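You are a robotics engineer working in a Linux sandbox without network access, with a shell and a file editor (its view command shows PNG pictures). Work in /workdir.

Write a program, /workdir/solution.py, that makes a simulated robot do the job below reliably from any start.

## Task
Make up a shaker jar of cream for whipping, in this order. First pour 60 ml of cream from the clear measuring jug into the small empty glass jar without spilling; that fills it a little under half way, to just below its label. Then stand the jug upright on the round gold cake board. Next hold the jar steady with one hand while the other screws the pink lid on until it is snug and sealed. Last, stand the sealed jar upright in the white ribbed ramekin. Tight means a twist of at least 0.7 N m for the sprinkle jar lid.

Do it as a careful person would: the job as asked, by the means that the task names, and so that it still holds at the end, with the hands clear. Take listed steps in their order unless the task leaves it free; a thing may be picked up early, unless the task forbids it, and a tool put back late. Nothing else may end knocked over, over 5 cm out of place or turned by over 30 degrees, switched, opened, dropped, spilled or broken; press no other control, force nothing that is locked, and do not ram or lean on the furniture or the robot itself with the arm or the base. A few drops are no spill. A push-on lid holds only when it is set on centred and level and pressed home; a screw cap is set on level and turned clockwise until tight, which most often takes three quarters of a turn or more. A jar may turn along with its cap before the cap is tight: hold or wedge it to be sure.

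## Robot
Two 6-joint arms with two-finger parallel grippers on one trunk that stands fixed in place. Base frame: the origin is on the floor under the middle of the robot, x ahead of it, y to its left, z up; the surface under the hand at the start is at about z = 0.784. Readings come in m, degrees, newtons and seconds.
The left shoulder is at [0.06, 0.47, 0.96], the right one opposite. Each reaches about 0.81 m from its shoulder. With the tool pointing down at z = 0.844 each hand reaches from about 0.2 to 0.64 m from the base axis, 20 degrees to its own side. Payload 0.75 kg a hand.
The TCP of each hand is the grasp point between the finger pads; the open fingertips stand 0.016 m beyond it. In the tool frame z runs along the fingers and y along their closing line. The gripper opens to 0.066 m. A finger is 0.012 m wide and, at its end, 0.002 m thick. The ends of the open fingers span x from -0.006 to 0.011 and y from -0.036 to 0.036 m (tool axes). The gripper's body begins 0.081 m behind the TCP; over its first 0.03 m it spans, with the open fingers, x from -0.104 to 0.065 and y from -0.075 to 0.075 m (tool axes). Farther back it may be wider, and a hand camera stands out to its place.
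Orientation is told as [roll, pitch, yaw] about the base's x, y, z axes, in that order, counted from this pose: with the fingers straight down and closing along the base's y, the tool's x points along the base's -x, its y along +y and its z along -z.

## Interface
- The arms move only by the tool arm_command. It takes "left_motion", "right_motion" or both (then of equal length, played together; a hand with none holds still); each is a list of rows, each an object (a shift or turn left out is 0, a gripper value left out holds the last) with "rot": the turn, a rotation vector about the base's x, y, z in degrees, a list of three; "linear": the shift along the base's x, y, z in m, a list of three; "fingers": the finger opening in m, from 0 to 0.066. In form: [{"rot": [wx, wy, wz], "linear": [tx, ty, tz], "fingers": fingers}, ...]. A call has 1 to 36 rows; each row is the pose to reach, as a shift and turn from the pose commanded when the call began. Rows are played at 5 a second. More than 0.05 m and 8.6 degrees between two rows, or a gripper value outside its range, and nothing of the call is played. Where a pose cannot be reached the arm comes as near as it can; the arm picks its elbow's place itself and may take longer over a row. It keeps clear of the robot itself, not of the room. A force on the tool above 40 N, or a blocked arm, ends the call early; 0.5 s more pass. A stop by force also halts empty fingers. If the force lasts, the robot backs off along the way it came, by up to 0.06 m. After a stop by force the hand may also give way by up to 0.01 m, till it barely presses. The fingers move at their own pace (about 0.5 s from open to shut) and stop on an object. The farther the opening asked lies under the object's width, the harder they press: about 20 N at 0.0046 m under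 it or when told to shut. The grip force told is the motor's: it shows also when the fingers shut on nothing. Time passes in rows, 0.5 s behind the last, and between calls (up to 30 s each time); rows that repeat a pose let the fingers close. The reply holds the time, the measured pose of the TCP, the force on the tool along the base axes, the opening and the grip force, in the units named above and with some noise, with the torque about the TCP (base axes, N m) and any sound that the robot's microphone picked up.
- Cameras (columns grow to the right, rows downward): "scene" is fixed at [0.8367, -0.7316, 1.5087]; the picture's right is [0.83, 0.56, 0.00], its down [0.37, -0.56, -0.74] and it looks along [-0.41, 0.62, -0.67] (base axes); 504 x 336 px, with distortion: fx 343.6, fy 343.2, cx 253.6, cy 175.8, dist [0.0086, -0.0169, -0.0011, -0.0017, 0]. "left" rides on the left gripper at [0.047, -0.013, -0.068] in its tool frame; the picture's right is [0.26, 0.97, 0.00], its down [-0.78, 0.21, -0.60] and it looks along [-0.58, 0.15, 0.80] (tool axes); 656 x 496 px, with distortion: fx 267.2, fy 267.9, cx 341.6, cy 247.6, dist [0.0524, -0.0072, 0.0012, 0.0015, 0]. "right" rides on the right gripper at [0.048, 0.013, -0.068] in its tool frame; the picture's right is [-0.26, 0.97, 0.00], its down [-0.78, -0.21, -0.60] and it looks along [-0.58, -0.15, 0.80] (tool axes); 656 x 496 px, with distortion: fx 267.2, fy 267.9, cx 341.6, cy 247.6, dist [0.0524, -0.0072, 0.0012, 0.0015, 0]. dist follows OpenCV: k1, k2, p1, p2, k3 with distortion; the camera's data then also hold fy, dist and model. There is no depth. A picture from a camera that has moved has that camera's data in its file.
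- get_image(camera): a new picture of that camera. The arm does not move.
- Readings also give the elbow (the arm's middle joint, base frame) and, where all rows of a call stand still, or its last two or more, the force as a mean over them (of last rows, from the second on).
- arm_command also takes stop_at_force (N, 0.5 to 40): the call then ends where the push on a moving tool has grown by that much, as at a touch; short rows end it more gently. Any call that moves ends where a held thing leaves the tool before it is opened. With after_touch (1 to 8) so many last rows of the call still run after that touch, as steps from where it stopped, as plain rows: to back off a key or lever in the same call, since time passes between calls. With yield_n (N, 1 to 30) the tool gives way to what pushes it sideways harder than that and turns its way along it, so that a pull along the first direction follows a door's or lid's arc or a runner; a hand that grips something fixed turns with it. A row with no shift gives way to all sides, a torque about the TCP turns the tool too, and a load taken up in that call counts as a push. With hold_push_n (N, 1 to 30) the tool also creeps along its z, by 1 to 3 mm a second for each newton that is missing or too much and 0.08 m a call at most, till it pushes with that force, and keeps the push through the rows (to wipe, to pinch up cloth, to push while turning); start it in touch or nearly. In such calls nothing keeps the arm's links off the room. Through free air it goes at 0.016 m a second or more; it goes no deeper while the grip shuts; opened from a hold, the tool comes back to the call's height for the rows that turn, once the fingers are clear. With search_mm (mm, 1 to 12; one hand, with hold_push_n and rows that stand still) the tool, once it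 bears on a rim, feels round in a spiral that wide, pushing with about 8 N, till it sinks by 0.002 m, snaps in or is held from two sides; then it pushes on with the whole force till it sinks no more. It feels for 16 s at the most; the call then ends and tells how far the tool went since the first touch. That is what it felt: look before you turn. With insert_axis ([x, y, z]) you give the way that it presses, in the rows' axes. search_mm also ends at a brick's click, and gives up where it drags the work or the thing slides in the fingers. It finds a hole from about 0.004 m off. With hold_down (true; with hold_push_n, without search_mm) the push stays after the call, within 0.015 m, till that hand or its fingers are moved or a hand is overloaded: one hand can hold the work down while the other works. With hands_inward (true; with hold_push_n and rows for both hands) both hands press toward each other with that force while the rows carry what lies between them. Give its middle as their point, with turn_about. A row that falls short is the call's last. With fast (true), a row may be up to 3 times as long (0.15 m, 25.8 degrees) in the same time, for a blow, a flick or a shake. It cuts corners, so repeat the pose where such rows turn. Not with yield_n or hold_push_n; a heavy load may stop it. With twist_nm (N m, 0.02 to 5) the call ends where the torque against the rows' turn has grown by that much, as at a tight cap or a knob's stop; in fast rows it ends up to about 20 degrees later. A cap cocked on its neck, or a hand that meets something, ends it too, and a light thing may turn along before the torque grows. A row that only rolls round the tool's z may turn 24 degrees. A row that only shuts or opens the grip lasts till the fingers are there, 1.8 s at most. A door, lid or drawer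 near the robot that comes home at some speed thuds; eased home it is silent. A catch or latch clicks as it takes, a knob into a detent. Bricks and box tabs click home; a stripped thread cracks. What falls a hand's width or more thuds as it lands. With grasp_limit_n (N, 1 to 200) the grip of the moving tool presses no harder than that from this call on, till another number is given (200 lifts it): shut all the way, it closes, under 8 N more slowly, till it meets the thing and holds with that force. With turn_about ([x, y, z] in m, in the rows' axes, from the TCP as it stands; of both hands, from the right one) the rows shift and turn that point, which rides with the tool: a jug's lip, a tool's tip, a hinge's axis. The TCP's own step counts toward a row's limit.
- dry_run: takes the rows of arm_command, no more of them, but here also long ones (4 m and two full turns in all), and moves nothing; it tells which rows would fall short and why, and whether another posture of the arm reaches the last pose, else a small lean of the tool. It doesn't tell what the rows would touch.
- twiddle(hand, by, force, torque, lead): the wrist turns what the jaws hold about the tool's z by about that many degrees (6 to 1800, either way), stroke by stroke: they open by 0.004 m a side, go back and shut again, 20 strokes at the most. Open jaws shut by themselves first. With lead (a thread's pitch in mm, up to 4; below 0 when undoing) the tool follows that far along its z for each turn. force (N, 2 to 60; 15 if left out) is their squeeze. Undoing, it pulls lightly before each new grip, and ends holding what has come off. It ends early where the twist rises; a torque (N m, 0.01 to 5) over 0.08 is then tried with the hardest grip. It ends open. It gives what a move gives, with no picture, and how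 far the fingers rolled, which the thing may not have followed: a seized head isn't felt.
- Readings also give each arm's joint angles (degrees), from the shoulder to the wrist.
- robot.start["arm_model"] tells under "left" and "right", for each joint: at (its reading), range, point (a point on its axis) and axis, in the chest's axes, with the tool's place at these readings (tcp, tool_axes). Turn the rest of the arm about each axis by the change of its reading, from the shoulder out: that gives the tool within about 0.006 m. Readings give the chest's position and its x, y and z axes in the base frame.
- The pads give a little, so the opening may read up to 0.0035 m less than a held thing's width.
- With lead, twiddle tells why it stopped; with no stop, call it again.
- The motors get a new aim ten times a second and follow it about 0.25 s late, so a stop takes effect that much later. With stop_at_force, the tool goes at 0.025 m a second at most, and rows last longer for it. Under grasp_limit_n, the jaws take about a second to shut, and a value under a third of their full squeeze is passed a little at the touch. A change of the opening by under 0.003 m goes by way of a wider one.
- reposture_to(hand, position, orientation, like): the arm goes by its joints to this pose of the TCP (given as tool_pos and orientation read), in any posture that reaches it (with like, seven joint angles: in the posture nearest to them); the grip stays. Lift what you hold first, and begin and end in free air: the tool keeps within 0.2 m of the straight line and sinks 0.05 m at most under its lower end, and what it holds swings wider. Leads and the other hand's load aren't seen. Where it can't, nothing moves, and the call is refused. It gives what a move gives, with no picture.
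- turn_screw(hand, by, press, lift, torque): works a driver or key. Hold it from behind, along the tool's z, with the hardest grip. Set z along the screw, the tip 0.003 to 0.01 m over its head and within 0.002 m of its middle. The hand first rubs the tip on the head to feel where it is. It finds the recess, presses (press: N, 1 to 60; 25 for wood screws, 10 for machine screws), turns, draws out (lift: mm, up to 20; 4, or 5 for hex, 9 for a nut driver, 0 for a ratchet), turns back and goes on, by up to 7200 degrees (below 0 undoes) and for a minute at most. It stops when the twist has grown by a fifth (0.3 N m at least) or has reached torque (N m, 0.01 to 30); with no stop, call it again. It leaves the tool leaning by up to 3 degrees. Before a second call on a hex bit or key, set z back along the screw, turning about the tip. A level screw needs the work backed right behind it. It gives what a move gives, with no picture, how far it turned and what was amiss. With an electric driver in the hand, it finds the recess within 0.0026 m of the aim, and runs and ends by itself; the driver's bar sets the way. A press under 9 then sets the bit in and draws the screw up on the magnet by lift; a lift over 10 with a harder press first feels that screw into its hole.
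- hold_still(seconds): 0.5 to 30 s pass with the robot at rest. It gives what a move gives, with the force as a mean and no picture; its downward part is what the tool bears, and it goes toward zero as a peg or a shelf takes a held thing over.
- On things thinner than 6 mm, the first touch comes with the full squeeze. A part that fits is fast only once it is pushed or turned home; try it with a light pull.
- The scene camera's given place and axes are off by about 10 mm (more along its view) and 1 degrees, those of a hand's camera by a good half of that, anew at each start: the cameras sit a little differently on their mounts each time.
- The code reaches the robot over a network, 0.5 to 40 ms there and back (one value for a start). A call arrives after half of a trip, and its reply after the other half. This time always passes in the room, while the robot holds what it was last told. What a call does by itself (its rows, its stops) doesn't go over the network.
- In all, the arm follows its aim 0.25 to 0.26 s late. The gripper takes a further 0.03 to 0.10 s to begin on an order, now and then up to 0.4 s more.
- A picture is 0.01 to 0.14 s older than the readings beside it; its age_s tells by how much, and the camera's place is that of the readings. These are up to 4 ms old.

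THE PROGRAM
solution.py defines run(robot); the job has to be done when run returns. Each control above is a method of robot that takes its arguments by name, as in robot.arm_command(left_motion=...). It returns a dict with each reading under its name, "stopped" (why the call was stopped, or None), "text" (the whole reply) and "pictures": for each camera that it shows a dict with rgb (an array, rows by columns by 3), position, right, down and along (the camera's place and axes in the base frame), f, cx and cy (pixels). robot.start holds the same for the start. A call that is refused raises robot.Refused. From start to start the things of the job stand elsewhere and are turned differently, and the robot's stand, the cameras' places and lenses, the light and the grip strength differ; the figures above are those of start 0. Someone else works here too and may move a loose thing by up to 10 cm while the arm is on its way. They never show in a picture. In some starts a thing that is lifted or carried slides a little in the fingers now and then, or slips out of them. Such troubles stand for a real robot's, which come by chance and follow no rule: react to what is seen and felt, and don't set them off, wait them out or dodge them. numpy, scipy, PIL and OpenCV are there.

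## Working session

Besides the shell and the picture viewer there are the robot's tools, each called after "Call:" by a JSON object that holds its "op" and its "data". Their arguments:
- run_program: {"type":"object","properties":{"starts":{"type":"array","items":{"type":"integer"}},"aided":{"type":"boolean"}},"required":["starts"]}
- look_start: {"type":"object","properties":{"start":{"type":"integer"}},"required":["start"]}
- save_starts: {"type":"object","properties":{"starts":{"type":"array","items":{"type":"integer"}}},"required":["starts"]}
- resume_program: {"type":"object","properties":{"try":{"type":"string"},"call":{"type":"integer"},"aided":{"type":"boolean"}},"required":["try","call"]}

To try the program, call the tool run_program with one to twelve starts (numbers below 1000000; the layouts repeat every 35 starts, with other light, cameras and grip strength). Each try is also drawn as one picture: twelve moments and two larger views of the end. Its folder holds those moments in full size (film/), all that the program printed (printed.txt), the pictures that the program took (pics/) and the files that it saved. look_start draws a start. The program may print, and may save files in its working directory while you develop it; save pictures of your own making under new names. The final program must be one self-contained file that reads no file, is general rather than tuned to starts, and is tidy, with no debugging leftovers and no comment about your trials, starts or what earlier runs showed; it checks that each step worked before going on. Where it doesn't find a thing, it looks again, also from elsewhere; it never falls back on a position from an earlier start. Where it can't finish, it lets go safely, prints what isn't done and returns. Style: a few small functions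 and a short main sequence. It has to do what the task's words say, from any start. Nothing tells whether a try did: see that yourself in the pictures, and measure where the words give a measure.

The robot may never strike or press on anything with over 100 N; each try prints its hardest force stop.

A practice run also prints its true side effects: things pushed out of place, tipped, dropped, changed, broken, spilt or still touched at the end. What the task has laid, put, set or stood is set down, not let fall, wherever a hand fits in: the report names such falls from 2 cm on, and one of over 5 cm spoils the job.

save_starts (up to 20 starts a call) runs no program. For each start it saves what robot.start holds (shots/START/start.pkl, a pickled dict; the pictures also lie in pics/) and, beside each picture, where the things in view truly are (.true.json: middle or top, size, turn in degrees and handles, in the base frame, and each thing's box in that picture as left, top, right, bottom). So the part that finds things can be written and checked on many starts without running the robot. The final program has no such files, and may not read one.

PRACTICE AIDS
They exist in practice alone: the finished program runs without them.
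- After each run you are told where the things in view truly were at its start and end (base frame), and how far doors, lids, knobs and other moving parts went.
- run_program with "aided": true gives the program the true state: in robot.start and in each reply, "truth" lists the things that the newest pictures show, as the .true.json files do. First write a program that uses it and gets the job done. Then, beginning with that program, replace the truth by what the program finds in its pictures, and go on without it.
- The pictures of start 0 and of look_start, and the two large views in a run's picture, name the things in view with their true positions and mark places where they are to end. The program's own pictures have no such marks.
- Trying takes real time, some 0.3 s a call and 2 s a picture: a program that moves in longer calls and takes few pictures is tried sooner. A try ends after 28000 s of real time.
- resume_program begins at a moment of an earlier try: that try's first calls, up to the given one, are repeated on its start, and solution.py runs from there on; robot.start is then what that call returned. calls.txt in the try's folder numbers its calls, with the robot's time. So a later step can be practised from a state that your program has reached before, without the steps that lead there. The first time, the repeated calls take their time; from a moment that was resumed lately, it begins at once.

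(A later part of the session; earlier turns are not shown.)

```bash
cd /workdir && wc -l src/*.py && cat src/a_geometry.py src/b_view.py src/e_arm.py
```

```text
  145 src/a_geometry.py
   57 src/b_view.py
  216 src/c_find.py
   76 src/d_calib.py
  188 src/e_arm.py
  133 src/f_plan.py
  146 src/g_look.py
  203 src/h_move.py
  122 src/i_pour.py
  148 src/j_screw.py
   56 src/k_main.py
 1490 total
"""Make up a shaker jar of cream: pour, park the jug, screw the lid on, stand the jar in the ramekin.

Lengths are in metres and angles in degrees. Poses are 4 x 4 matrices in the base frame.
"""
import itertools
from collections import namedtuple
from contextlib import contextmanager, suppress
from functools import partial

import cv2
import numpy as np
from scipy.optimize import brentq, least_squares
from scipy.spatial.distance import cdist
from scipy.spatial.transform import Rotation

TABLE = 0.784
UP = np.array([0.0, 0.0, 1.0])


class Trouble(Exception):
    """A step did not go as planned and has to be taken up afresh."""


# ---------------------------------------------------------------- geometry

def turn(axis, angle):
    """Rotation about the x, y or z axis; an array of angles gives a stack of poses."""
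    a = np.radians(angle)
    i, j = {'x': (1, 2), 'y': (2, 0), 'z': (0, 1)}[axis]
    pose = np.tile(np.eye(4), np.shape(a) + (1, 1))
    pose[..., i, i] = pose[..., j, j] = np.cos(a)
    pose[..., j, i], pose[..., i, j] = np.sin(a), -np.sin(a)
    return pose


def shift(x=0.0, y=0.0, z=0.0):
    """Translation; arrays give a stack of poses."""
    xyz = np.stack(np.broadcast_arrays(x, y, z), -1)
    pose = np.tile(np.eye(4), xyz.shape[:-1] + (1, 1))
    pose[..., :3, 3] = xyz
    return pose


def nudge(rotation, offset):
    """Pose made of a rotation vector and a translation."""
    pose = shift(*offset)
    pose[:3, :3] = cv2.Rodrigues(np.radians(np.asarray(rotation, float)))[0]
    return pose


def on_table(xy, yaw=0.0, height=0.0):
    return shift(xy[0], xy[1], TABLE + height) @ turn('z', yaw)


def lifted(pose, height):
    """The pose moved straight up or down to that height above the table."""
    return shift(z=TABLE + height - pose[..., 2, 3]) @ pose


def pointing(dip):
    """Tool attitude: fingers along +x and dipping below the level, the hand camera underneath."""
    return turn('y', 90 + dip)


def place(pose):
    return pose[..., :3, 3]


def moved(pose, points):
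    return points @ np.swapaxes(pose[..., :3, :3], -1, -2) + pose[..., None, :3, 3]


def length(vector):
    return np.linalg.norm(vector, axis=-1)


def bearing(vector):
    return np.degrees(np.arctan2(vector[..., 1], vector[..., 0]))


def wrap(angle):
    return (angle + 180) % 360 - 180


def rotation_between(a, b):
    """Rotation vector, in base axes, that turns pose a into pose b."""
    return Rotation.from_matrix(b[..., :3, :3] @ np.swapaxes(a[..., :3, :3], -1, -2)).as_rotvec(degrees=True)


def line(a, b, step=0.012, swing=3.0):
    """Poses on the straight way from a to b, without a."""
    rotation, offset = rotation_between(a, b), place(b) - place(a)
    count = int(max(length(offset) / step, length(rotation) / swing)) + 1
    part = np.arange(1, count + 1)[:, None] / count
    poses = shift(*(place(a) + part * offset).T)
    poses[:, :3, :3] = Rotation.from_rotvec(part * rotation, degrees=True).as_matrix() @ a[:3, :3]
    return poses


def route(*poses, **pace):
    return np.concatenate([line(a, b, **pace) for a, b in zip(poses, poses[1:])])


def circle(radius, height, count=90):
    a = np.linspace(0, 2 * np.pi, count, endpoint=False)
    return np.c_[radius * np.cos(a), radius * np.sin(a), np.full(count, height)]


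# ---------------------------------------------------------------- kinematics

SHOULDER = {'left': np.array([0.06, 0.47, 0.96]), 'right': np.array([0.06, -0.47, 0.96])}
JOINT_SIGNS = {'left': np.array([-1, 1, 1, -1, 1, -1]), 'right': np.ones(6)}
UPPER_ARM, FOREARM, HAND, ELBOW_BEND = 0.30585, 0.300, 0.1997, 11.227
JOINT_LOW = np.array([-120, -100, 28, -175, -105, -175])
JOINT_HIGH = np.array([120, 70, 165, 175, 126, 175])
SHOULDER_DOWN, CLOCKWISE = np.eye(6)[[1, 5]]


def limbs(side, q):
    """Poses of the elbow, the wrist and the tool for joint angles q (one set or a stack)."""
    q = np.moveaxis(np.asarray(q, float), -1, 0)
    elbow = shift(*SHOULDER[side]) @ turn('z', q[0]) @ turn('y', q[1] + ELBOW_BEND) @ shift(z=UPPER_ARM)
    wrist = elbow @ turn('y', q[2] - ELBOW_BEND) @ shift(z=FOREARM)
    return elbow, wrist, wrist @ turn('z', q[3]) @ turn('y', q[4]) @ turn('z', q[5]) @ shift(z=HAND)


def forward(side, q):
    return limbs(side, q)[2]


def inverse(side, pose, bend):
    """Joint angles for tool poses, with the wrist bent the way of the sign bend; NaN if out of reach."""
    wrist = place(pose) - HAND * pose[..., :3, 2] - SHOULDER[side]
    span = length(wrist)
    span = np.where((span > 0.05) & (span < UPPER_ARM + FOREARM - 0.003), span, np.nan)
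    lean = np.arctan2(length(wrist[..., :2]), wrist[..., 2])
    upper = np.degrees(lean - np.arccos((UPPER_ARM**2 + span**2 - FOREARM**2) / (2 * UPPER_ARM * span)))
    fore = np.degrees(lean + np.arccos((FOREARM**2 + span**2 - UPPER_ARM**2) / (2 * FOREARM * span)))
    m = turn('y', -fore) @ turn('z', -bearing(wrist)) @ pose
    hand = np.degrees([np.arctan2(bend * m[..., 1, 2], bend * m[..., 0, 2]),
                       bend * np.arccos(np.clip(m[..., 2, 2], -1, 1)),
                       np.arctan2(bend * m[..., 2, 1], -bend * m[..., 2, 0])])
    return np.stack([bearing(wrist), upper - ELBOW_BEND, fore - upper + ELBOW_BEND, *hand], -1)


# ---------------------------------------------------------------- pictures

class View:
    """A picture with the pose of its camera.

    Its colours are told relative to the table, as brightness, red minus green and green minus blue.
    """

    def __init__(self, picture, arm=None):
        self.lens = [picture[key] for key in ('f', 'fy', 'cx', 'cy')] + list(picture['dist'][:4])
        u, _, v = np.linalg.svd(np.array([picture['right'], picture['down'], picture['along']]).T)
        self.told = shift(*picture['position'])
        self.told[:3, :3] = u @ v
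        self.arm, self.q = arm, arm.q if arm else None
        self.pose = arm.model.camera(self.q, self.told) if arm else self.told
        rgb = cv2.GaussianBlur(picture['rgb'].astype(np.float32), (0, 0), 0.7)
        red, green, blue = cv2.split(rgb / self.table_colour(rgb))
        self.colour = np.dstack([(red + green + blue) / 3, red - green, green - blue])
        dark = (self.colour[..., 0] < 0.38) & (np.abs(self.colour[..., 1:]).max(2) < 0.07)
        dark = cv2.morphologyEx(dark.astype(np.float32), cv2.MORPH_OPEN, np.ones((3, 3)))
        self.hidden = cv2.dilate(dark, np.ones((5, 5)))

    def table_colour(self, rgb):
        x, y = np.meshgrid(np.arange(0.22, 0.72, 0.01), np.arange(-0.45, 0.3, 0.01))
        seen = sample(rgb, self.project(np.dstack([x, y, 0 * x + TABLE])))
        seen = seen[np.isfinite(seen).all(-1)]
        if len(seen) < 50:
            seen = rgb[::8, ::8].reshape(-1, 3)
        light = seen.mean(1) + 1
        table = light > 0.72 * np.percentile(light, 85)
        return (np.median(seen[table] / light[table, None], 0) * np.median(light[table]) + 1).astype(np.float32)

    def project(self, points, pose=None):
        return project(self.lens, self.pose if pose is None else pose, points)

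    def scale(self, point):
        """Pixels to the metre at that point."""
        return self.lens[0] / length(point - place(self.pose))


def project(lens, pose, points):
    fx, fy, cx, cy, k1, k2, p1, p2 = lens
    seen = (points - pose[..., None, :3, 3]) @ pose[..., :3, :3]
    depth = np.maximum(seen[..., 2], 0.4 * length(seen[..., :2]) + 1e-6)
    x, y = seen[..., 0] / depth, seen[..., 1] / depth
    r = x * x + y * y
    gain = 1 + k1 * r + k2 * r * r
    return np.stack([fx * (x * gain + 2 * p1 * x * y + p2 * (r + 2 * x * x)) + cx,
                     fy * (y * gain + p1 * (r + 2 * y * y) + 2 * p2 * x * y) + cy], -1)


def sample(image, pixels):
    """Values of an image at a table of pixel positions; NaN outside it."""
    return cv2.remap(image, pixels.astype(np.float32), None, cv2.INTER_LINEAR,
                     borderMode=cv2.BORDER_CONSTANT, borderValue=(np.nan,) * 4)


# ---------------------------------------------------------------- arms

OPEN = 0.066
PARKED = np.array([0.0, -20, 90, 0, 90, 0])
SAG = np.array([0, -1, -0.35, 0, 0, 0])
FRICTION = np.array([0.12, 1.1, 0.45, 0.3, 0.45, 0.33])
GRIPPED = {'jug': (0.0015, 0.024), 'jar': (0.044, 0.056), 'lid': (0.036, 0.047), 'shaker': (0.036, 0.056)}
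SEATS = {'board': (0.06, 0.002), 'ramekin': (0.03, 0.011)}


class Arm:
    """One arm. Its joints stick, so each is commanded beyond its aim by its sag and its friction."""

    def __init__(self, cell, side):
        self.cell, self.side, self.model = cell, side, Model(side)
        self.sag, self.friction = SAG.copy(), FRICTION.copy()
        self.aim = self.command = self.q
        self.around, self.load, self.grip, self.bare_sag = None, None, None, None
        self.barred = []

    def reading(self, name):
        return np.array(self.cell.reply[f'{self.side}_{name}'])

    @property
    def q(self):
        coarse = np.delete(self.reading('joint angles'), 2) * JOINT_SIGNS[self.side]
        roll, pitch, yaw = self.reading('orientation')
        told = shift(*self.reading('tool_pos')) @ turn('z', yaw) @ turn('y', pitch) @ turn('x', roll) @ pointing(90)
        fine = inverse(self.side, told, np.sign(coarse[4]))
        return fine if np.abs(fine - coarse).max() < 0.3 else coarse

    @property
    def pose(self):
        return self.model.tool(self.q)

    @property
    def bend(self):
        return np.sign(self.q[4])

    @property
    def gap(self):
        return float(self.reading('finger_gap'))

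    @property
    def load_pose(self):
        return self.pose @ np.linalg.inv(self.grip)

    def grips(self, name):
        least, most = GRIPPED[name]
        return least < self.gap < most

    def jump(self, q, splits=3):
        """Go to q by the joints, through free air. If that is refused, get the wrist over in shorter legs and use rows."""
        pose = forward(self.side, q + self.sag)
        angles = Rotation.from_matrix((pose @ pointing(90))[:3, :3]).as_euler('xyz', degrees=True)
        like = np.insert(q * JOINT_SIGNS[self.side], 2, 0)
        try:
            stopped = self.cell.call('reposture_to', hand=self.side, position=place(pose).tolist(),
                                     orientation=angles.tolist(), like=like.tolist())
        except Trouble:
            if np.sign(q[4]) == self.bend or not splits:
                return self.swing(q)
            self.jump(max(np.linspace(self.q, q, 6)[2:4], key=lambda between: abs(between[4])), splits - 1)
            return self.jump(q, splits - 1)
        self.aim, self.command = q, q + self.sag
        if stopped or np.abs(self.q - q).max() > 15:
            self.aim = self.command = self.q
            raise Trouble(stopped or f'the {self.side} arm took another posture')

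    def play(self, commands, fingers=None, **options):
        """Play joint commands as rows. Returns True if the twist asked for in options ended them."""
        commands = np.concatenate([np.linspace(a, b, 1 + len(line(*forward(self.side, [a, b]), 0.045, 8.3)))[1:]
                                   for a, b in zip([self.command, *commands], commands)])
        for first in range(0, len(commands), 36):
            begin, part = forward(self.side, self.command), commands[first:first + 36]
            rows = [{'linear': (place(pose) - place(begin)).tolist(), 'rot': rotation_between(begin, pose).tolist(),
                     **({} if fingers is None else {'fingers': fingers})} for pose in forward(self.side, part)]
            stopped = self.cell.call('arm_command', **{f'{self.side}_motion': rows}, **options)
            self.command = part[-1]
            if stopped:
                self.aim = self.command = self.q
                if 'torque grew' in stopped:
                    return True
                if 'reach' in stopped or not self.load:
                    self.barred.append(part[-1])
                raise Trouble(stopped)
        return False

    def follow(self, path, learn=True):
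        """Follow a joint path; unless something bears the hand up, learn sag and friction from where it comes to rest."""
        way = np.clip(np.diff([self.q, *path], axis=0) / 0.08, -1, 1)
        commands = path + self.sag + self.friction * way
        self.play([*commands, commands[-1], commands[-1], path[-1] + self.sag])
        self.aim = path[-1]
        if learn and self.miss[2] < 0.006:
            miss, share = np.clip(self.aim - self.q, -1.5, 1.5), 0.8 if len(path) > 1 else 0.5
            self.sag = np.clip(self.sag + share * miss * np.abs(way[-1]), SAG - 2.5, SAG + 2.5)
            self.friction = np.clip(self.friction + (1 - share) * miss * way[-1], 0.2 * FRICTION, 1.6 * FRICTION)

    def swing(self, q):
        count = int(np.abs(q - self.q).max() / 2.5) + 1
        self.follow(np.linspace(self.q, q, count + 1)[1:])

    def trace(self, poses, learn=True):
        path = self.model.joints(poses, self.bend)
        if not np.abs(np.diff([self.q, *path], axis=0)).max() < 30:
            raise Trouble(f'the {self.side} arm cannot follow its way')
        self.follow(path, learn)

    def glide(self, *poses, learn=True, **pace):
        self.trace(route(self.pose, *poses, **pace), learn)

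    @property
    def miss(self):
        return place(self.pose) - place(self.model.tool(self.aim))

    def settle(self, within=0.001):
        for _ in range(4):
            if length(self.miss) > within or np.abs(self.aim - self.q).max() > 600 * within:
                self.follow(self.aim[None])

    def set_fingers(self, gap):
        self.play([self.command] * 2, fingers=gap)
        if gap and abs(self.gap - gap) > 0.003:
            self.cell.call('hold_still', seconds=0.7)


class Cell:
    """The robot, its latest readings, and where the things are known to stand."""

    def __init__(self, robot):
        self.robot, self.reply = robot, robot.start
        self.arms = self.left, self.right = Arm(self, 'left'), Arm(self, 'right')
        self.things, self.free_spots, self.clutter = {}, [], [(0.5, 0, 1, 0.16)]
        self.calibrated, self.level, self.turned, self.sealed = False, JAR_FLOOR, 0, False
        self.dice = np.random.default_rng(0)

    def call(self, control, **arguments):
        """Use one of the robot's controls. Returns why it ended early, if it did."""
        try:
            self.reply = getattr(self.robot, control)(**arguments)
        except self.robot.Refused as refusal:
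            raise Trouble(f'{control} was refused: {refusal}') from refusal
        return self.reply['stopped'] or ('out of reach' if 'out of reach' in self.reply['text'] else None)

    def view(self, arm=None, wait=0.5):
        """A new picture from that arm's camera, or else from the scene camera."""
        camera = arm.side if arm else 'scene'
        if arm and wait:
            self.call('hold_still', seconds=wait)
        return View(self.robot.get_image(camera=camera)['pictures'][camera], arm)

    def other(self, arm):
        return self.right if arm is self.left else self.left

    def holder(self, name):
        return next((arm for arm in self.arms if arm.load == name), None)

    def shape(self, name):
        return partial(cream_points, CREAM - JAR_AREA * (self.level - JAR_FLOOR)) if name == 'jug' else None

    def floor(self, name, spot):
        """The height of what the thing stands on at that spot."""
        base = 'ramekin' if name == 'shaker' else 'board'
        radius, height = SEATS[base]
        return height if name != base and length(spot - self.spot(base)) < radius else 0.0

    @contextmanager
    def supposing(self, name, pose):
        """Lets a job be planned as if the thing stood at that pose."""
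        real, loads = self.things[name], [arm.load for arm in self.arms]
        self.things[name], self.left.load, self.right.load = pose, None, None
        yield
        self.things[name], self.left.load, self.right.load = real, *loads

    def spot(self, name):
        return place(self.things[name])[:2]

    def posts(self, without=()):
        """Upright cylinders (x, y, radius, top) that the hands must keep clear of."""
        skipped = {'board', self.left.load, self.right.load, *without}
        posts = [(*place(pose)[:2], KINDS[name].radius, place(pose)[2] - TABLE + KINDS[name].top)
                 for name, pose in self.things.items() if name not in skipped]
        if 'jug' in self.things.keys() - skipped:
            posts += [(*place(self.things['jug'] @ shift(x))[:2], 0.016, 0.146) for x in (-0.056, 0.07, 0.088)]
        return np.array([*posts, *self.clutter])
```

```bash
cd /workdir && cat src/f_plan.py src/g_look.py
```

```text
# ---------------------------------------------------------------- planning

LENS_AT = np.array([0.047, 0, -0.068])
HAND_BALLS = np.array([(0.051, 0.009, -0.08, 0.014), (0.051, -0.009, -0.08, 0.014), (-0.087, 0, -0.114, 0.03),
                       (-0.005, 0, -0.125, 0.036), (0, 0, -0.165, 0.036), (0, 0, -0.2, 0.04)]
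                      + [(0, y, -0.09, 0.022) for y in (-0.058, -0.03, 0, 0.03, 0.058)])
FINGER_BALLS = np.array([(0.0025, 0.001, 0.01, 0.007), (0.002, 0.003, -0.004, 0.01), (0.009, 0.009, -0.022, 0.011),
                         (-0.007, 0.009, -0.022, 0.011), (0.017, 0.014, -0.044, 0.013), (-0.017, 0.014, -0.044, 0.013)])
LOAD_BALLS = {'lid': np.array([(0, 0, 0.016, 0.023)]),
              **dict.fromkeys(('jar', 'shaker'), np.array([(0, 0, 0.021, 0.027), (0, 0, 0.065, 0.027)])),
              'jug': np.array([(0, 0, 0.06, 0.056), (0, 0, 0.11, 0.06), (0.094, 0, 0.036, 0.012)]
                              + [(*point, 0.018) for point in circle(0.037, 0.016, 10)])}
PLATFORM_FRONT, PLATFORM_TOP = 0.185, 0.838
AMPLE, ENOUGH = 0.02, 0.006


def balls_at(poses, balls):
    centres = moved(poses, balls[:, :3])
    return np.concatenate([centres, np.broadcast_to(balls[:, 3:], centres.shape[:-1] + (1,))], -1)


def arm_balls(arm, q, gap):
    """Balls (x, y, z, radius) that cover the forearm and the hand."""
    _, wrist, tool = arm.model.limbs(q)
    finger = FINGER_BALLS + (0, gap / 2, 0, 0)
    forearm = np.array([(0, 0, -back, 0.036) for back in np.arange(0.055, FOREARM, 0.06)])
    return np.concatenate([balls_at(tool, np.r_[HAND_BALLS, finger, finger * (1, -1, 1, 1)]), balls_at(wrist, forearm)], -2)


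def all_balls(arm, q=None):
    """The balls of the arm and its load as it stands, or over all the postures q."""
    q = arm.q if q is None else np.asarray(q)
    balls = [arm_balls(arm, q, arm.gap)]
    if arm.load:
        balls.append(balls_at(arm.model.tool(q) @ np.linalg.inv(arm.grip), LOAD_BALLS[arm.load]))
    return np.concatenate(balls, -2).reshape(-1, 4)


def clearance(balls, posts, others):
    """The least distance from each set of balls to the posts, the robot's own stand and the other balls."""
    def outside(across, above):
        return np.where(np.minimum(across, above) > 0, np.hypot(across, above), np.maximum(across, above))

    flat = balls.reshape(-1, 4)
    posts = np.r_[posts, [(*shoulder[:2], 0.075, 0.22) for shoulder in SHOULDER.values()]]
    gaps = [outside(cdist(flat[:, :2], posts[:, :2]) - posts[:, 2], flat[:, 2:3] - TABLE - posts[:, 3]).min(1),
            outside(flat[:, 0] - PLATFORM_FRONT, flat[:, 2] - PLATFORM_TOP),
            np.where(flat[:, 2] - flat[:, 3] < TABLE - 0.007, 0, np.inf)]
    if len(others):
        gaps.append((cdist(flat[:, :3], others[:, :3]) - others[:, 3]).min(1) - 0.015)
    return (np.min(gaps, 0) - flat[:, 3]).reshape(balls.shape[:-1]).min(-1)


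def raised(arm, q, part=1.0):
    """The posture with the arm swung up about its shoulder, that part of the way to above all things."""
    tool = place(arm.model.tool(q)) - SHOULDER[arm.side]
    out = np.maximum(length(tool[..., :2]) * np.cos(np.radians(bearing(tool) - q[..., 0])), 0.2)
    angle = np.clip(np.degrees((TABLE + 0.27 - SHOULDER[arm.side][2] - tool[..., 2]) / out), 0, 55)
    return q - np.multiply.outer(angle * part, SHOULDER_DOWN)


def rate(arm, ways, bend, posts, gap=OPEN, others=(), load=None, swung=True):
    """Room to spare, up to AMPLE, on each of many ways of tool poses; below zero where a way is barred.

    A degree from a joint's limit counts as a millimetre. If swung, the arm swings down to a way's first pose.
    The load is given by its balls in the tool's axes.
    """
    q = arm.model.joints(ways, bend)
    spare = np.minimum(np.minimum(q - JOINT_LOW, JOINT_HIGH - q).min(-1), bend * q[..., 4] - 8).min(-1)
    passable = (np.abs(np.diff(q, axis=1)) < 100).all((1, 2))
    for posture in arm.barred:
        passable &= np.abs(q - posture).max(2).min(1) > 10
    room = np.where(passable & (spare > 0), np.minimum(spare / 1000, AMPLE), -1.0)
    fit = np.flatnonzero(room > 0)
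    for some in np.array_split(fit, len(fit) // 200 + 1) if len(fit) else ():
        postures = np.concatenate([q[some]] + [raised(arm, q[some, :1], part) for part in (0.15, 0.35, 0.6, 1) if swung], 1)
        balls = arm_balls(arm, postures, gap)
        if load is not None:
            balls = np.concatenate([balls, balls_at(arm.model.tool(postures), load)], -2)
        room[some] = np.minimum(room[some], clearance(balls, posts, others).min(1))
    return room


def sees(tools, point, screens=()):
    """For each tool pose, whether its camera has the point in its picture, past the open fingers and the balls screens."""
    ray = moved(np.linalg.inv(tools), point[None])[:, 0] - LENS_AT
    ahead, upward, aside = ray @ (-0.59, 0, 0.81), ray @ (0.81, 0, 0.59), np.abs(ray[:, 1])
    shown = (aside < 0.95 * ahead) & (np.abs(upward) < 0.8 * ahead - 0.2 * aside)
    for to_finger in (0.018, 0.044):
        reach = to_finger / (aside + 1e-9)
        x, _, z = (LENS_AT + ray * reach[:, None]).T
        shown &= (reach > 1) | (z > 0.018) | (np.abs(x - 0.001) > 0.017 - 0.36 * z)
    if len(screens):
        way, balls = moved(tools, LENS_AT[None])[:, 0] - point, screens[:, :3] - point
        along = np.clip(way @ balls.T / length(way)[:, None] ** 2, 0, 1)
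        shown &= (length(along[..., None] * way[:, None] - balls) > screens[:, 3]).all(1)
    return shown


def free_way(arm, q):
    """The postures by way of which the arm gets from above its place to above the posture q, or None."""
    here, there = raised(arm, arm.q), raised(arm, q)
    folded = [np.r_[posture[0], PARKED[1:3], posture[3:]] for posture in (here, there)]
    aside = [np.r_[-25 * JOINT_SIGNS[arm.side][0], posture[1:]] for posture in folded]
    choices = [[there], [*folded, there], [PARKED, there], [folded[0], *aside, folded[1], there]]
    posts, others = arm.cell.posts(), all_balls(arm.cell.other(arm))

    def room(stops):
        postures = np.concatenate([np.linspace(a, b, 15)[1:] for a, b in zip([here] + stops, stops)])
        return min(clearance(arm_balls(arm, postures, arm.gap), posts, others).min(), AMPLE)

    stops = max(choices, key=room)
    return stops if room(stops) > min(0, room([here]) - 0.005) else None


def travel(arm, q):
    """Bring the hand to the posture q by way of the air above all things. It may turn over, so it must hold no cream."""
    stops = free_way(arm, q) if arm.load in (None, 'lid') else None
    if stops is None:
        raise Trouble(f'no free way for the {arm.side} arm')
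    if length(raised(arm, arm.q) - arm.q) > 3:
        arm.swing(raised(arm, arm.q))
    for stop in stops:
        arm.jump(stop)
    if length(stops[-1] - q) > 0:
        arm.swing(q)


def park(arm):
    if np.abs(arm.q - PARKED).max() > 5:
        travel(arm, PARKED)


# ---------------------------------------------------------------- looking

SLIDING = np.array([0, 0, 0, 0.01, 0.01, 0])
ACROSS = np.array([0, 0, 0, 0.002, 0.006, 0.006])
LANDMARKS = ('board', 'lid', 'jug')


def tour(arm, spots, count):
    """Views of the spots from postures high above the table that are as unlike each other as can be."""
    cell = arm.cell
    q = cell.dice.uniform([10, -25, 35, -90, 25, -170], [70, 40, 130, 90, 115, 170], (30000, 6))
    q[:, 0] *= JOINT_SIGNS[arm.side][0]
    x, _, z = place(forward(arm.side, q)).T
    q = q[(x > 0.2) & (z > TABLE + 0.27) & (z < TABLE + 0.44)]
    shown = sum(sees(arm.model.tool(q), np.r_[spot, TABLE]) for spot in spots)
    shown = shown * (clearance(arm_balls(arm, q, OPEN), cell.posts(), all_balls(cell.other(arm))) > 0.04)
    q = q[shown == shown.max()]
    chosen = [q[0]]
    while len(chosen) < count:
        chosen.append(q[cdist(q, chosen, 'seuclidean', V=q.var(0) + 1).min(1).argmax()])
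    views = []
    while chosen:
        travel(arm, chosen.pop(np.abs(chosen - arm.q).max(1).argmin()))
        views.append(cell.view(arm))
    park(arm)
    return views


def locate(cell, name, views):
    """The thing's pose, or None. It is sought near where it last stood, right there, and all over the table."""
    known = cell.things.get(name)
    spots = [] if known is None else [search(views, name, cell.spot(name), 0.14), cell.spot(name)]
    for spot in itertools.chain(spots, map(partial(search, views), [name])):
        if spot is not None:
            pose = on_table(spot, height=cell.floor(name, spot))
            if (pose := fit_outline(views, name, pose, pose, SLIDING, cell.shape(name), share=0.22)) is not None:
                return pose
    return None


def take_stock(cell, views):
    """Find all the things that are not in a hand.

    The jar with its lid on is one thing, the shaker. A thing that a laden arm hides is checked again before its use.
    """
    closed = cell.sealed or is_filled(cell) and not cell.holder('lid') and locate(cell, 'shaker', views) is not None
    names = ['board', 'ramekin', 'jug'] + (['shaker'] if closed else ['jar', 'lid'])
    for name in itertools.filterfalse(cell.holder, names):
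        pose = locate(cell, name, views)
        if pose is not None and name == 'jug':
            poses = pose @ turn('z', np.arange(0, 360, 0.5))
            pose = poses[np.argmax(sum(handle_match(view, poses) for view in views))]
        if pose is not None:
            cell.things[name] = pose
        elif not (name in cell.things and any(arm.load for arm in cell.arms)):
            raise Trouble(f'the {name} is not to be seen')
    cell.things = {name: cell.things[name] for name in names}


def survey(cell):
    """Look at the table from many sides, calibrate the arms by what they show, and find the things."""
    scene = cell.view()
    spots = {name: spot for name in LANDMARKS if (spot := search([scene], name)) is not None}
    for arm in cell.arms:
        arm.model = Model(arm.side)
        arm.jump(PARKED)
    views = [view for arm in cell.arms for view in tour(arm, [(0.45, -0.05), *spots.values()], 11)]
    for name in set(LANDMARKS) - set(spots):
        found = [spot for view in views if (spot := search([view], name)) is not None]
        if not found:
            raise Trouble(f'the {name} is not to be seen')
        spots[name] = np.median(found, 0)
    if max(calibrate(views, spots).values()) > 0.7:
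        raise Trouble('the views do not agree with each other')
    take_stock(cell, views)
    cell.free_spots, cell.clutter = table_map(views, {name: cell.spot(name) for name in cell.things})
    cell.calibrated = True


def look_around(cell):
    if not cell.calibrated:
        return survey(cell)
    eyes = [arm for arm in cell.arms if not arm.load]
    take_stock(cell, [view for arm in eyes for view in tour(arm, [*map(cell.spot, cell.things)], 6 // len(eyes))])


def lookouts(point, dips=(62, 50, 38, 28)):
    """Tool poses all round the point with the camera turned to it, the better ones first."""
    choices = itertools.product((0.2, 0.26, 0.33, 0.42, 0.52), dips, (0, 180), range(0, 360, 15))
    distance, dip, roll, yaw = np.array(list(choices)).T
    sight = shift(*point) @ turn('z', yaw) @ pointing(dip) @ turn('z', roll)
    return sight @ shift(z=-distance) @ turn('y', 25) @ shift(*-LENS_AT)


def sight_points(name, pose):
    return moved(pose, circle(0.7 * KINDS[name].radius, KINDS[name].height, 4))


def in_sight(cell, tools, points, screens):
    """For each tool pose, the share of the points that its camera sees past the screens and the other things."""
    posts = cell.posts()
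    aside = posts[cdist(posts[:, :2], points[:, :2]).min(1) > posts[:, 2] + 0.03]
    things = [(x, y, TABLE + top - radius * part, radius) for x, y, radius, top in aside for part in (0.7, 1.7)]
    return np.mean([sees(tools, point, np.array([*screens, *things])) for point in points], 0)


def choose_lookout(eye, tools, points, others, screens):
    """A posture, from those tool poses, that is clear of the others and shows the points past the screens, or None."""
    room = np.concatenate([rate(eye, tools[:, None], bend, eye.cell.posts(), others=others) for bend in (1, -1)])
    q = np.concatenate([eye.model.joints(tools, bend) for bend in (1, -1)])[room > ENOUGH]
    merit = (room - np.tile(np.linspace(0, 0.012, len(tools)), 2))[room > ENOUGH] - 2e-5 * np.abs(q - eye.q).max(1)
    shown = in_sight(eye.cell, eye.model.tool(q), points, screens)
    ranked = [q[i] for i in np.argsort(-merit - 0.05 * shown) if shown[i] > 0.7]
    return next((posture for posture in ranked[:30] if free_way(eye, posture)), None)


def watch(eye, name, pose, others, screens):
    """Bring the eye to where it sees the thing at that pose past the screens, out of the way of the others."""
    points = sight_points(name, pose)
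    q = choose_lookout(eye, lookouts(points.mean(0)), points, others, screens)
    if q is None:
        raise Trouble(f'no view of the {name}')
    travel(eye, q)


def confirm(cell, name, view):
    """Make sure that the thing still stands where it is known to. Returns the place at which the view shows it."""
    known = cell.things[name]
    sight = place(known) + KINDS[name].height * UP - place(view.pose)
    axes = turn('z', bearing(sight)) @ turn('y', np.degrees(np.arcsin(-sight[2] / length(sight))))
    pose = fit_outline([view], name, known, axes, ACROSS, cell.shape(name))
    if pose is None or length(place(pose) - place(known)) > 0.007:
        raise Trouble(f'the {name} is not where it was')
    return place(pose)


def come_down(arm, q, name, eye):
    """Lower the hand to the posture q beside the thing, leg by leg, while the eye sees that the thing stays put."""
    cell, legs = arm.cell, [raised(arm, q, part) for part in np.linspace(0.6, 0, 6)]
    for leg in legs:
        travel(arm, leg) if leg is legs[0] else arm.swing(leg)
        screens = () if eye is arm else all_balls(arm)
        if leg is legs[-1] or in_sight(cell, eye.pose[None], sight_points(name, cell.things[name]), screens)[0] > 0.7:
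            confirm(cell, name, cell.view(eye, wait=0))
```

```bash
cd /workdir && cat src/h_move.py src/k_main.py
```

```text
# ---------------------------------------------------------------- picking and placing

Plan = namedtuple('Plan', 'name arm bend grip start height goal room')

STAND_OFF = shift(z=np.array([-0.068, -0.034, 0]))
HANDLE_GRIPS = [shift(0.0955, 0, 0.095) @ turn('z', side) @ pointing(5) @ shift(z=0.013) for side in (90, -90)]
HANDLE_TOP_GRIPS = [shift(0.077, 0, 0.124) @ turn('z', side) @ pointing(90) for side in (0, 180)]
JAR_GRIPS = [shift(z=0.047) @ pointing(dip) @ shift(z=-0.003) for dip in (30, 48)]
LID_GRIPS = [shift(z=0.009) @ pointing(dip) @ shift(z=-0.009) for dip in (90, 65, 48)]
SHAKER_GRIPS = [shift(z=0.0875) @ pointing(dip) @ shift(z=-0.006) for dip in (90, 70, 50, 35)]
SLIDES = shift(z=np.array([0, -0.01, -0.02]))
PLAY = np.array([0.5, 3, 0.5, 0.004, 0.0005, 0.005])
JUG_PLAY, TILTED_JUG_PLAY = np.array([1, 3, 1, 0.002, 0.002, 0.005]), np.array([1, 0, 1, 0.002, 0.002, 0.004])


def opening(name):
    return 0.034 if name == 'jug' else OPEN


def any_way_round(poses):
    return (np.reshape(poses, (-1, 1, 4, 4)) @ turn('z', np.arange(0, 360, 15))).reshape(-1, 4, 4)


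def load_room(cell, name, poses, without=()):
    return clearance(balls_at(poses, LOAD_BALLS[name]), cell.posts([name, *without]), ())


def take_room(arm, name, grip, bend, others=()):
    """The poses as which the thing may be gripped, and for each the room there is to do so."""
    pose, posts = arm.cell.things[name], arm.cell.posts([name])
    if arm.load == name:
        return arm.load_pose[None], np.array([AMPLE])
    poses = pose[None] if name == 'jug' else any_way_round(pose)
    return poses, rate(arm, (poses @ grip)[:, None] @ STAND_OFF, bend, posts, opening(name), others)


def carry_way(plan, **pace):
    return route(lifted(plan.start, plan.height), lifted(plan.goal, plan.height), **pace) @ plan.grip


def plans(cell, name, arms, grips, goals, others=()):
    """Ways to take the thing to one of the goals, the roomiest and shortest first.

    A goal is a pose to set it down at, or a row of poses for it to pass through.
    """
    holder, posts, gap = cell.holder(name), cell.posts([name]), opening(name)
    ends, options = goals if goals.ndim == 3 else goals[:, 0], []
    for arm, bend, grip in [(holder, holder.bend, holder.grip)] if holder else itertools.product(arms, (1, -1), grips):
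        starts, take = take_room(arm, name, grip, bend, others)
        if take.max() > ENOUGH:
            ways = (goals @ grip)[:, None] @ STAND_OFF if goals.ndim == 3 else goals @ grip
            room = np.minimum.outer(take, rate(arm, ways, bend, posts, gap, others, swung=goals.ndim == 3))
            effort = cdist(*(arm.model.joints(poses @ grip, bend) for poses in (starts, ends)))
            merit = np.where(room > ENOUGH, room - 3e-5 * effort - 1e-5 * len(options), -1)
            options += [(merit[i, j], Plan(name, arm, bend, grip, starts[i], 0, ends[j], room[i, j]))
                        for j, i in enumerate(merit.argmax(0)) if merit[i, j] > -1]
    for _, plan in sorted(options, key=lambda option: -option[0]):
        lowest = max(plan.start[2, 3] - TABLE, plan.goal[2, 3] - TABLE, 0.018)
        load = balls_at(np.linalg.inv(plan.grip), LOAD_BALLS[name])
        for height in sorted({max(height, lowest) for height in (0, 0.04, 0.075, 0.12)}):
            way = carry_way(plan._replace(height=height), step=0.025, swing=8)
            if rate(plan.arm, way[None], plan.bend, posts, gap, others, load, swung=False)[0] > ENOUGH:
                yield plan._replace(height=height)
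                break


def best(choices, what):
    choice = next(choices, None)
    if choice is None:
        raise Trouble(f'no way to {what}')
    return choice


def swept(arm, tools, bend, bare=False):
    q = arm.model.joints(tools, bend)
    return arm_balls(arm, q, arm.gap).reshape(-1, 4) if bare else all_balls(arm, q)


def views_of(name, arm, eye):
    """Pictures of a thing at the arm's fingers: from the eye and, of a small thing, from the arm's own camera."""
    return [arm.cell.view(camera) for camera in ([eye] if name == 'jug' or eye is arm else [eye, arm])]


def grasp(arm, name, way, bend, eye):
    """Approach the thing through three tool poses and close the hand, while the eye checks that the thing stays put."""
    cell, q = arm.cell, arm.model.joints(way, bend)
    arm.set_fingers(opening(name))
    if eye is not arm:
        park(arm)
        postures = [*q, *(raised(arm, q[0], part) for part in (0.3, 0.6, 1))]
        watch(eye, name, cell.things[name], all_balls(arm, postures), all_balls(arm, q[:2]))
    come_down(arm, q[0], name, eye)
    arm.around = name
    arm.glide(way[1])
    arm.settle(0.0015)
    confirm(cell, name, cell.view(eye, wait=0))
    arm.glide(way[2], step=0.006, learn=False)
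    arm.set_fingers(0)
    if not arm.grips(name):
        raise Trouble(f'the fingers missed the {name}')


def pick_up(cell, plan, eye):
    arm = plan.arm
    grasp(arm, plan.name, plan.start @ plan.grip @ STAND_OFF, plan.bend, eye)
    arm.load, arm.grip, arm.bare_sag = plan.name, plan.grip, arm.sag
    arm.glide(lifted(plan.start, 0.018) @ arm.grip, step=0.004)
    arm.settle(0.002)
    inspect(arm, views_of(plan.name, arm, eye))


def inspect(arm, views):
    """See how the load sits in the hand. Returns whether the views show it."""
    name, pivot, play = arm.load, arm.pose, PLAY
    if not arm.grips(name):
        raise Trouble(f'the {name} has slipped out of the hand')
    if name == 'jug':
        pivot[:3, :3] = arm.load_pose[:3, :3]
        play = JUG_PLAY if pivot[2, 2] > 0.9 else TILTED_JUG_PLAY
    pose = fit_outline(views, name, arm.load_pose @ SLIDES, pivot, play, arm.cell.shape(name))
    if pose is not None:
        arm.grip = np.linalg.inv(pose) @ arm.pose
    return pose is not None


def carry(plan):
    arm, end = plan.arm, lifted(plan.goal, max(place(plan.goal)[2] - TABLE, min(plan.height, 0.04)))
    arm.trace(route(arm.load_pose, lifted(arm.load_pose, plan.height), lifted(plan.goal, plan.height), end) @ arm.grip)


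def put_down(arm, goal):
    arm.glide(shift(z=0.008) @ goal @ arm.grip, step=0.006)
    arm.settle(0.002)
    arm.sag = arm.bare_sag
    arm.glide(shift(z=-0.003) @ goal @ arm.grip, step=0.002, learn=False)
    arm.cell.things[arm.load] = goal
    let_go(arm)


def let_go(arm):
    arm.set_fingers(opening(arm.around))
    arm.around = arm.load = None
    way = line(arm.pose, arm.pose @ STAND_OFF[0])
    arm.trace(way[:max(1, np.isfinite(arm.model.joints(way, arm.bend)[:, 1]).sum())], learn=False)


def transfer(cell, plan, onto=None):
    """Pick the thing up, unless it is held already, and set it down at the plan's goal."""
    arm, eye = plan.arm, cell.other(plan.arm)
    if not arm.load:
        pick_up(cell, plan, eye)
    tools = np.concatenate([carry_way(plan, step=0.04, swing=15), plan.goal @ plan.grip @ STAND_OFF])
    watch(eye, plan.name, plan.goal, swept(arm, tools, plan.bend), swept(arm, tools[-4:-2], plan.bend, bare=True))
    if onto:
        confirm(cell, onto, cell.view(eye))
    carry(plan)
    views = views_of(plan.name, arm, eye)
    inspect(arm, views)
    if onto:
        confirm(cell, onto, views[0])
    put_down(arm, plan.goal)
    park(eye)
    park(arm)


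def room_of(choices):
    return next((choice[0].room for choice in choices), 0)


def resting_poses(cell, name, margin):
    """Poses at which the thing could be set down on the table, the nearest first; the jug's suit the right hand."""
    here = cell.spot(name)
    for spot in sorted([here, *cell.free_spots], key=lambda spot: length(spot - here)):
        poses = on_table(spot, bearing(spot - SHOULDER['right'][:2]) - np.array([60, 45] if name == 'jug' else [0]))
        if length(spot - cell.spot('board')) > 0.095 + KINDS[name].radius:
            yield from poses[load_room(cell, name, poses) > (0.01 if spot is here else margin)]


def make_room(cell, name, grips=(), room=lambda: AMPLE):
    """If the job ahead has little room, or the thing is in a hand, set it down where the job has more."""
    for wanted, margin in ((0.014, 0.04), (0.007, 0.015), (-np.inf, 0.015)):
        if not cell.holder(name) and room() > 0.75 * wanted:
            return
        for pose in resting_poses(cell, name, margin):
            with cell.supposing(name, pose):
                better = room() > wanted
            goals = pose[None] if name == 'jug' and wanted > 0 else any_way_round(pose)
            if better and (plan := next(plans(cell, name, cell.arms, grips, goals), None)):
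                transfer(cell, plan)
                return look_around(cell)
    raise Trouble(f'no place to set the {name} down')


def stand(cell, name, grips, base):
    """Stand the thing on the middle of its base; by way of the table if no hand can take it straight there."""
    def choices():
        return plans(cell, name, cell.arms, grips, any_way_round(on_table(cell.spot(base), height=SEATS[base][1])))

    if not any(choices()):
        make_room(cell, name, grips, lambda: room_of(zip(choices())))
    transfer(cell, best(choices(), f'move the {name}'), base)


# ---------------------------------------------------------------- the job

def is_filled(cell):
    return cell.level > FILL_LEVEL - 0.003


def stands_on(name, base, cell):
    return not cell.holder(name) and length(cell.spot(name) - cell.spot(base)) < SEATS[base][0] / 2


Step = namedtuple('Step', 'words load do done')
STEPS = (Step('pour the cream into the jar', 'jug', pour_cream, is_filled),
         Step('stand the jug on the cake board', 'jug', park_jug, partial(stands_on, 'jug', 'board')),
         Step('screw the lid on', None, screw_lid, lambda cell: cell.sealed),
         Step('stand the jar in the ramekin', 'shaker', seat_jar, partial(stands_on, 'shaker', 'ramekin')))
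ROUNDS = 14


def clear_hands(cell):
    """Open the hands that carry nothing and take them out of the way, the upper one first."""
    for arm in sorted(cell.arms, key=lambda arm: -place(arm.pose)[2]):
        if arm.around and not (arm.load and arm.grips(arm.load)):
            let_go(arm)
        if cell.calibrated and arm.load in (None, 'lid'):
            park(arm)


def set_loads_down(cell, but=None):
    for name in {arm.load for arm in cell.arms} - {None, but}:
        make_room(cell, name)


def give_up(cell, steps):
    for tidy in (clear_hands, set_loads_down):
        with suppress(Trouble):
            tidy(cell)
    print('Not done:', '; '.join(step.words for step in steps))


def run(robot):
    cell, steps, sure = Cell(robot), STEPS, False
    for _ in range(ROUNDS):
        try:
            if not sure:
                clear_hands(cell)
                look_around(cell)
            steps = list(itertools.dropwhile(lambda step: step.done(cell), STEPS))
            if not steps:
                return print('The sealed jar of cream stands in the ramekin, and the jug on the cake board.')
            set_loads_down(cell, but=steps[0].load)
            steps[0].do(cell)
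            sure = cell.holder('jug')
        except Trouble as trouble:
            print(f'Looking again: {trouble}.')
            sure = False
    give_up(cell, steps)
```

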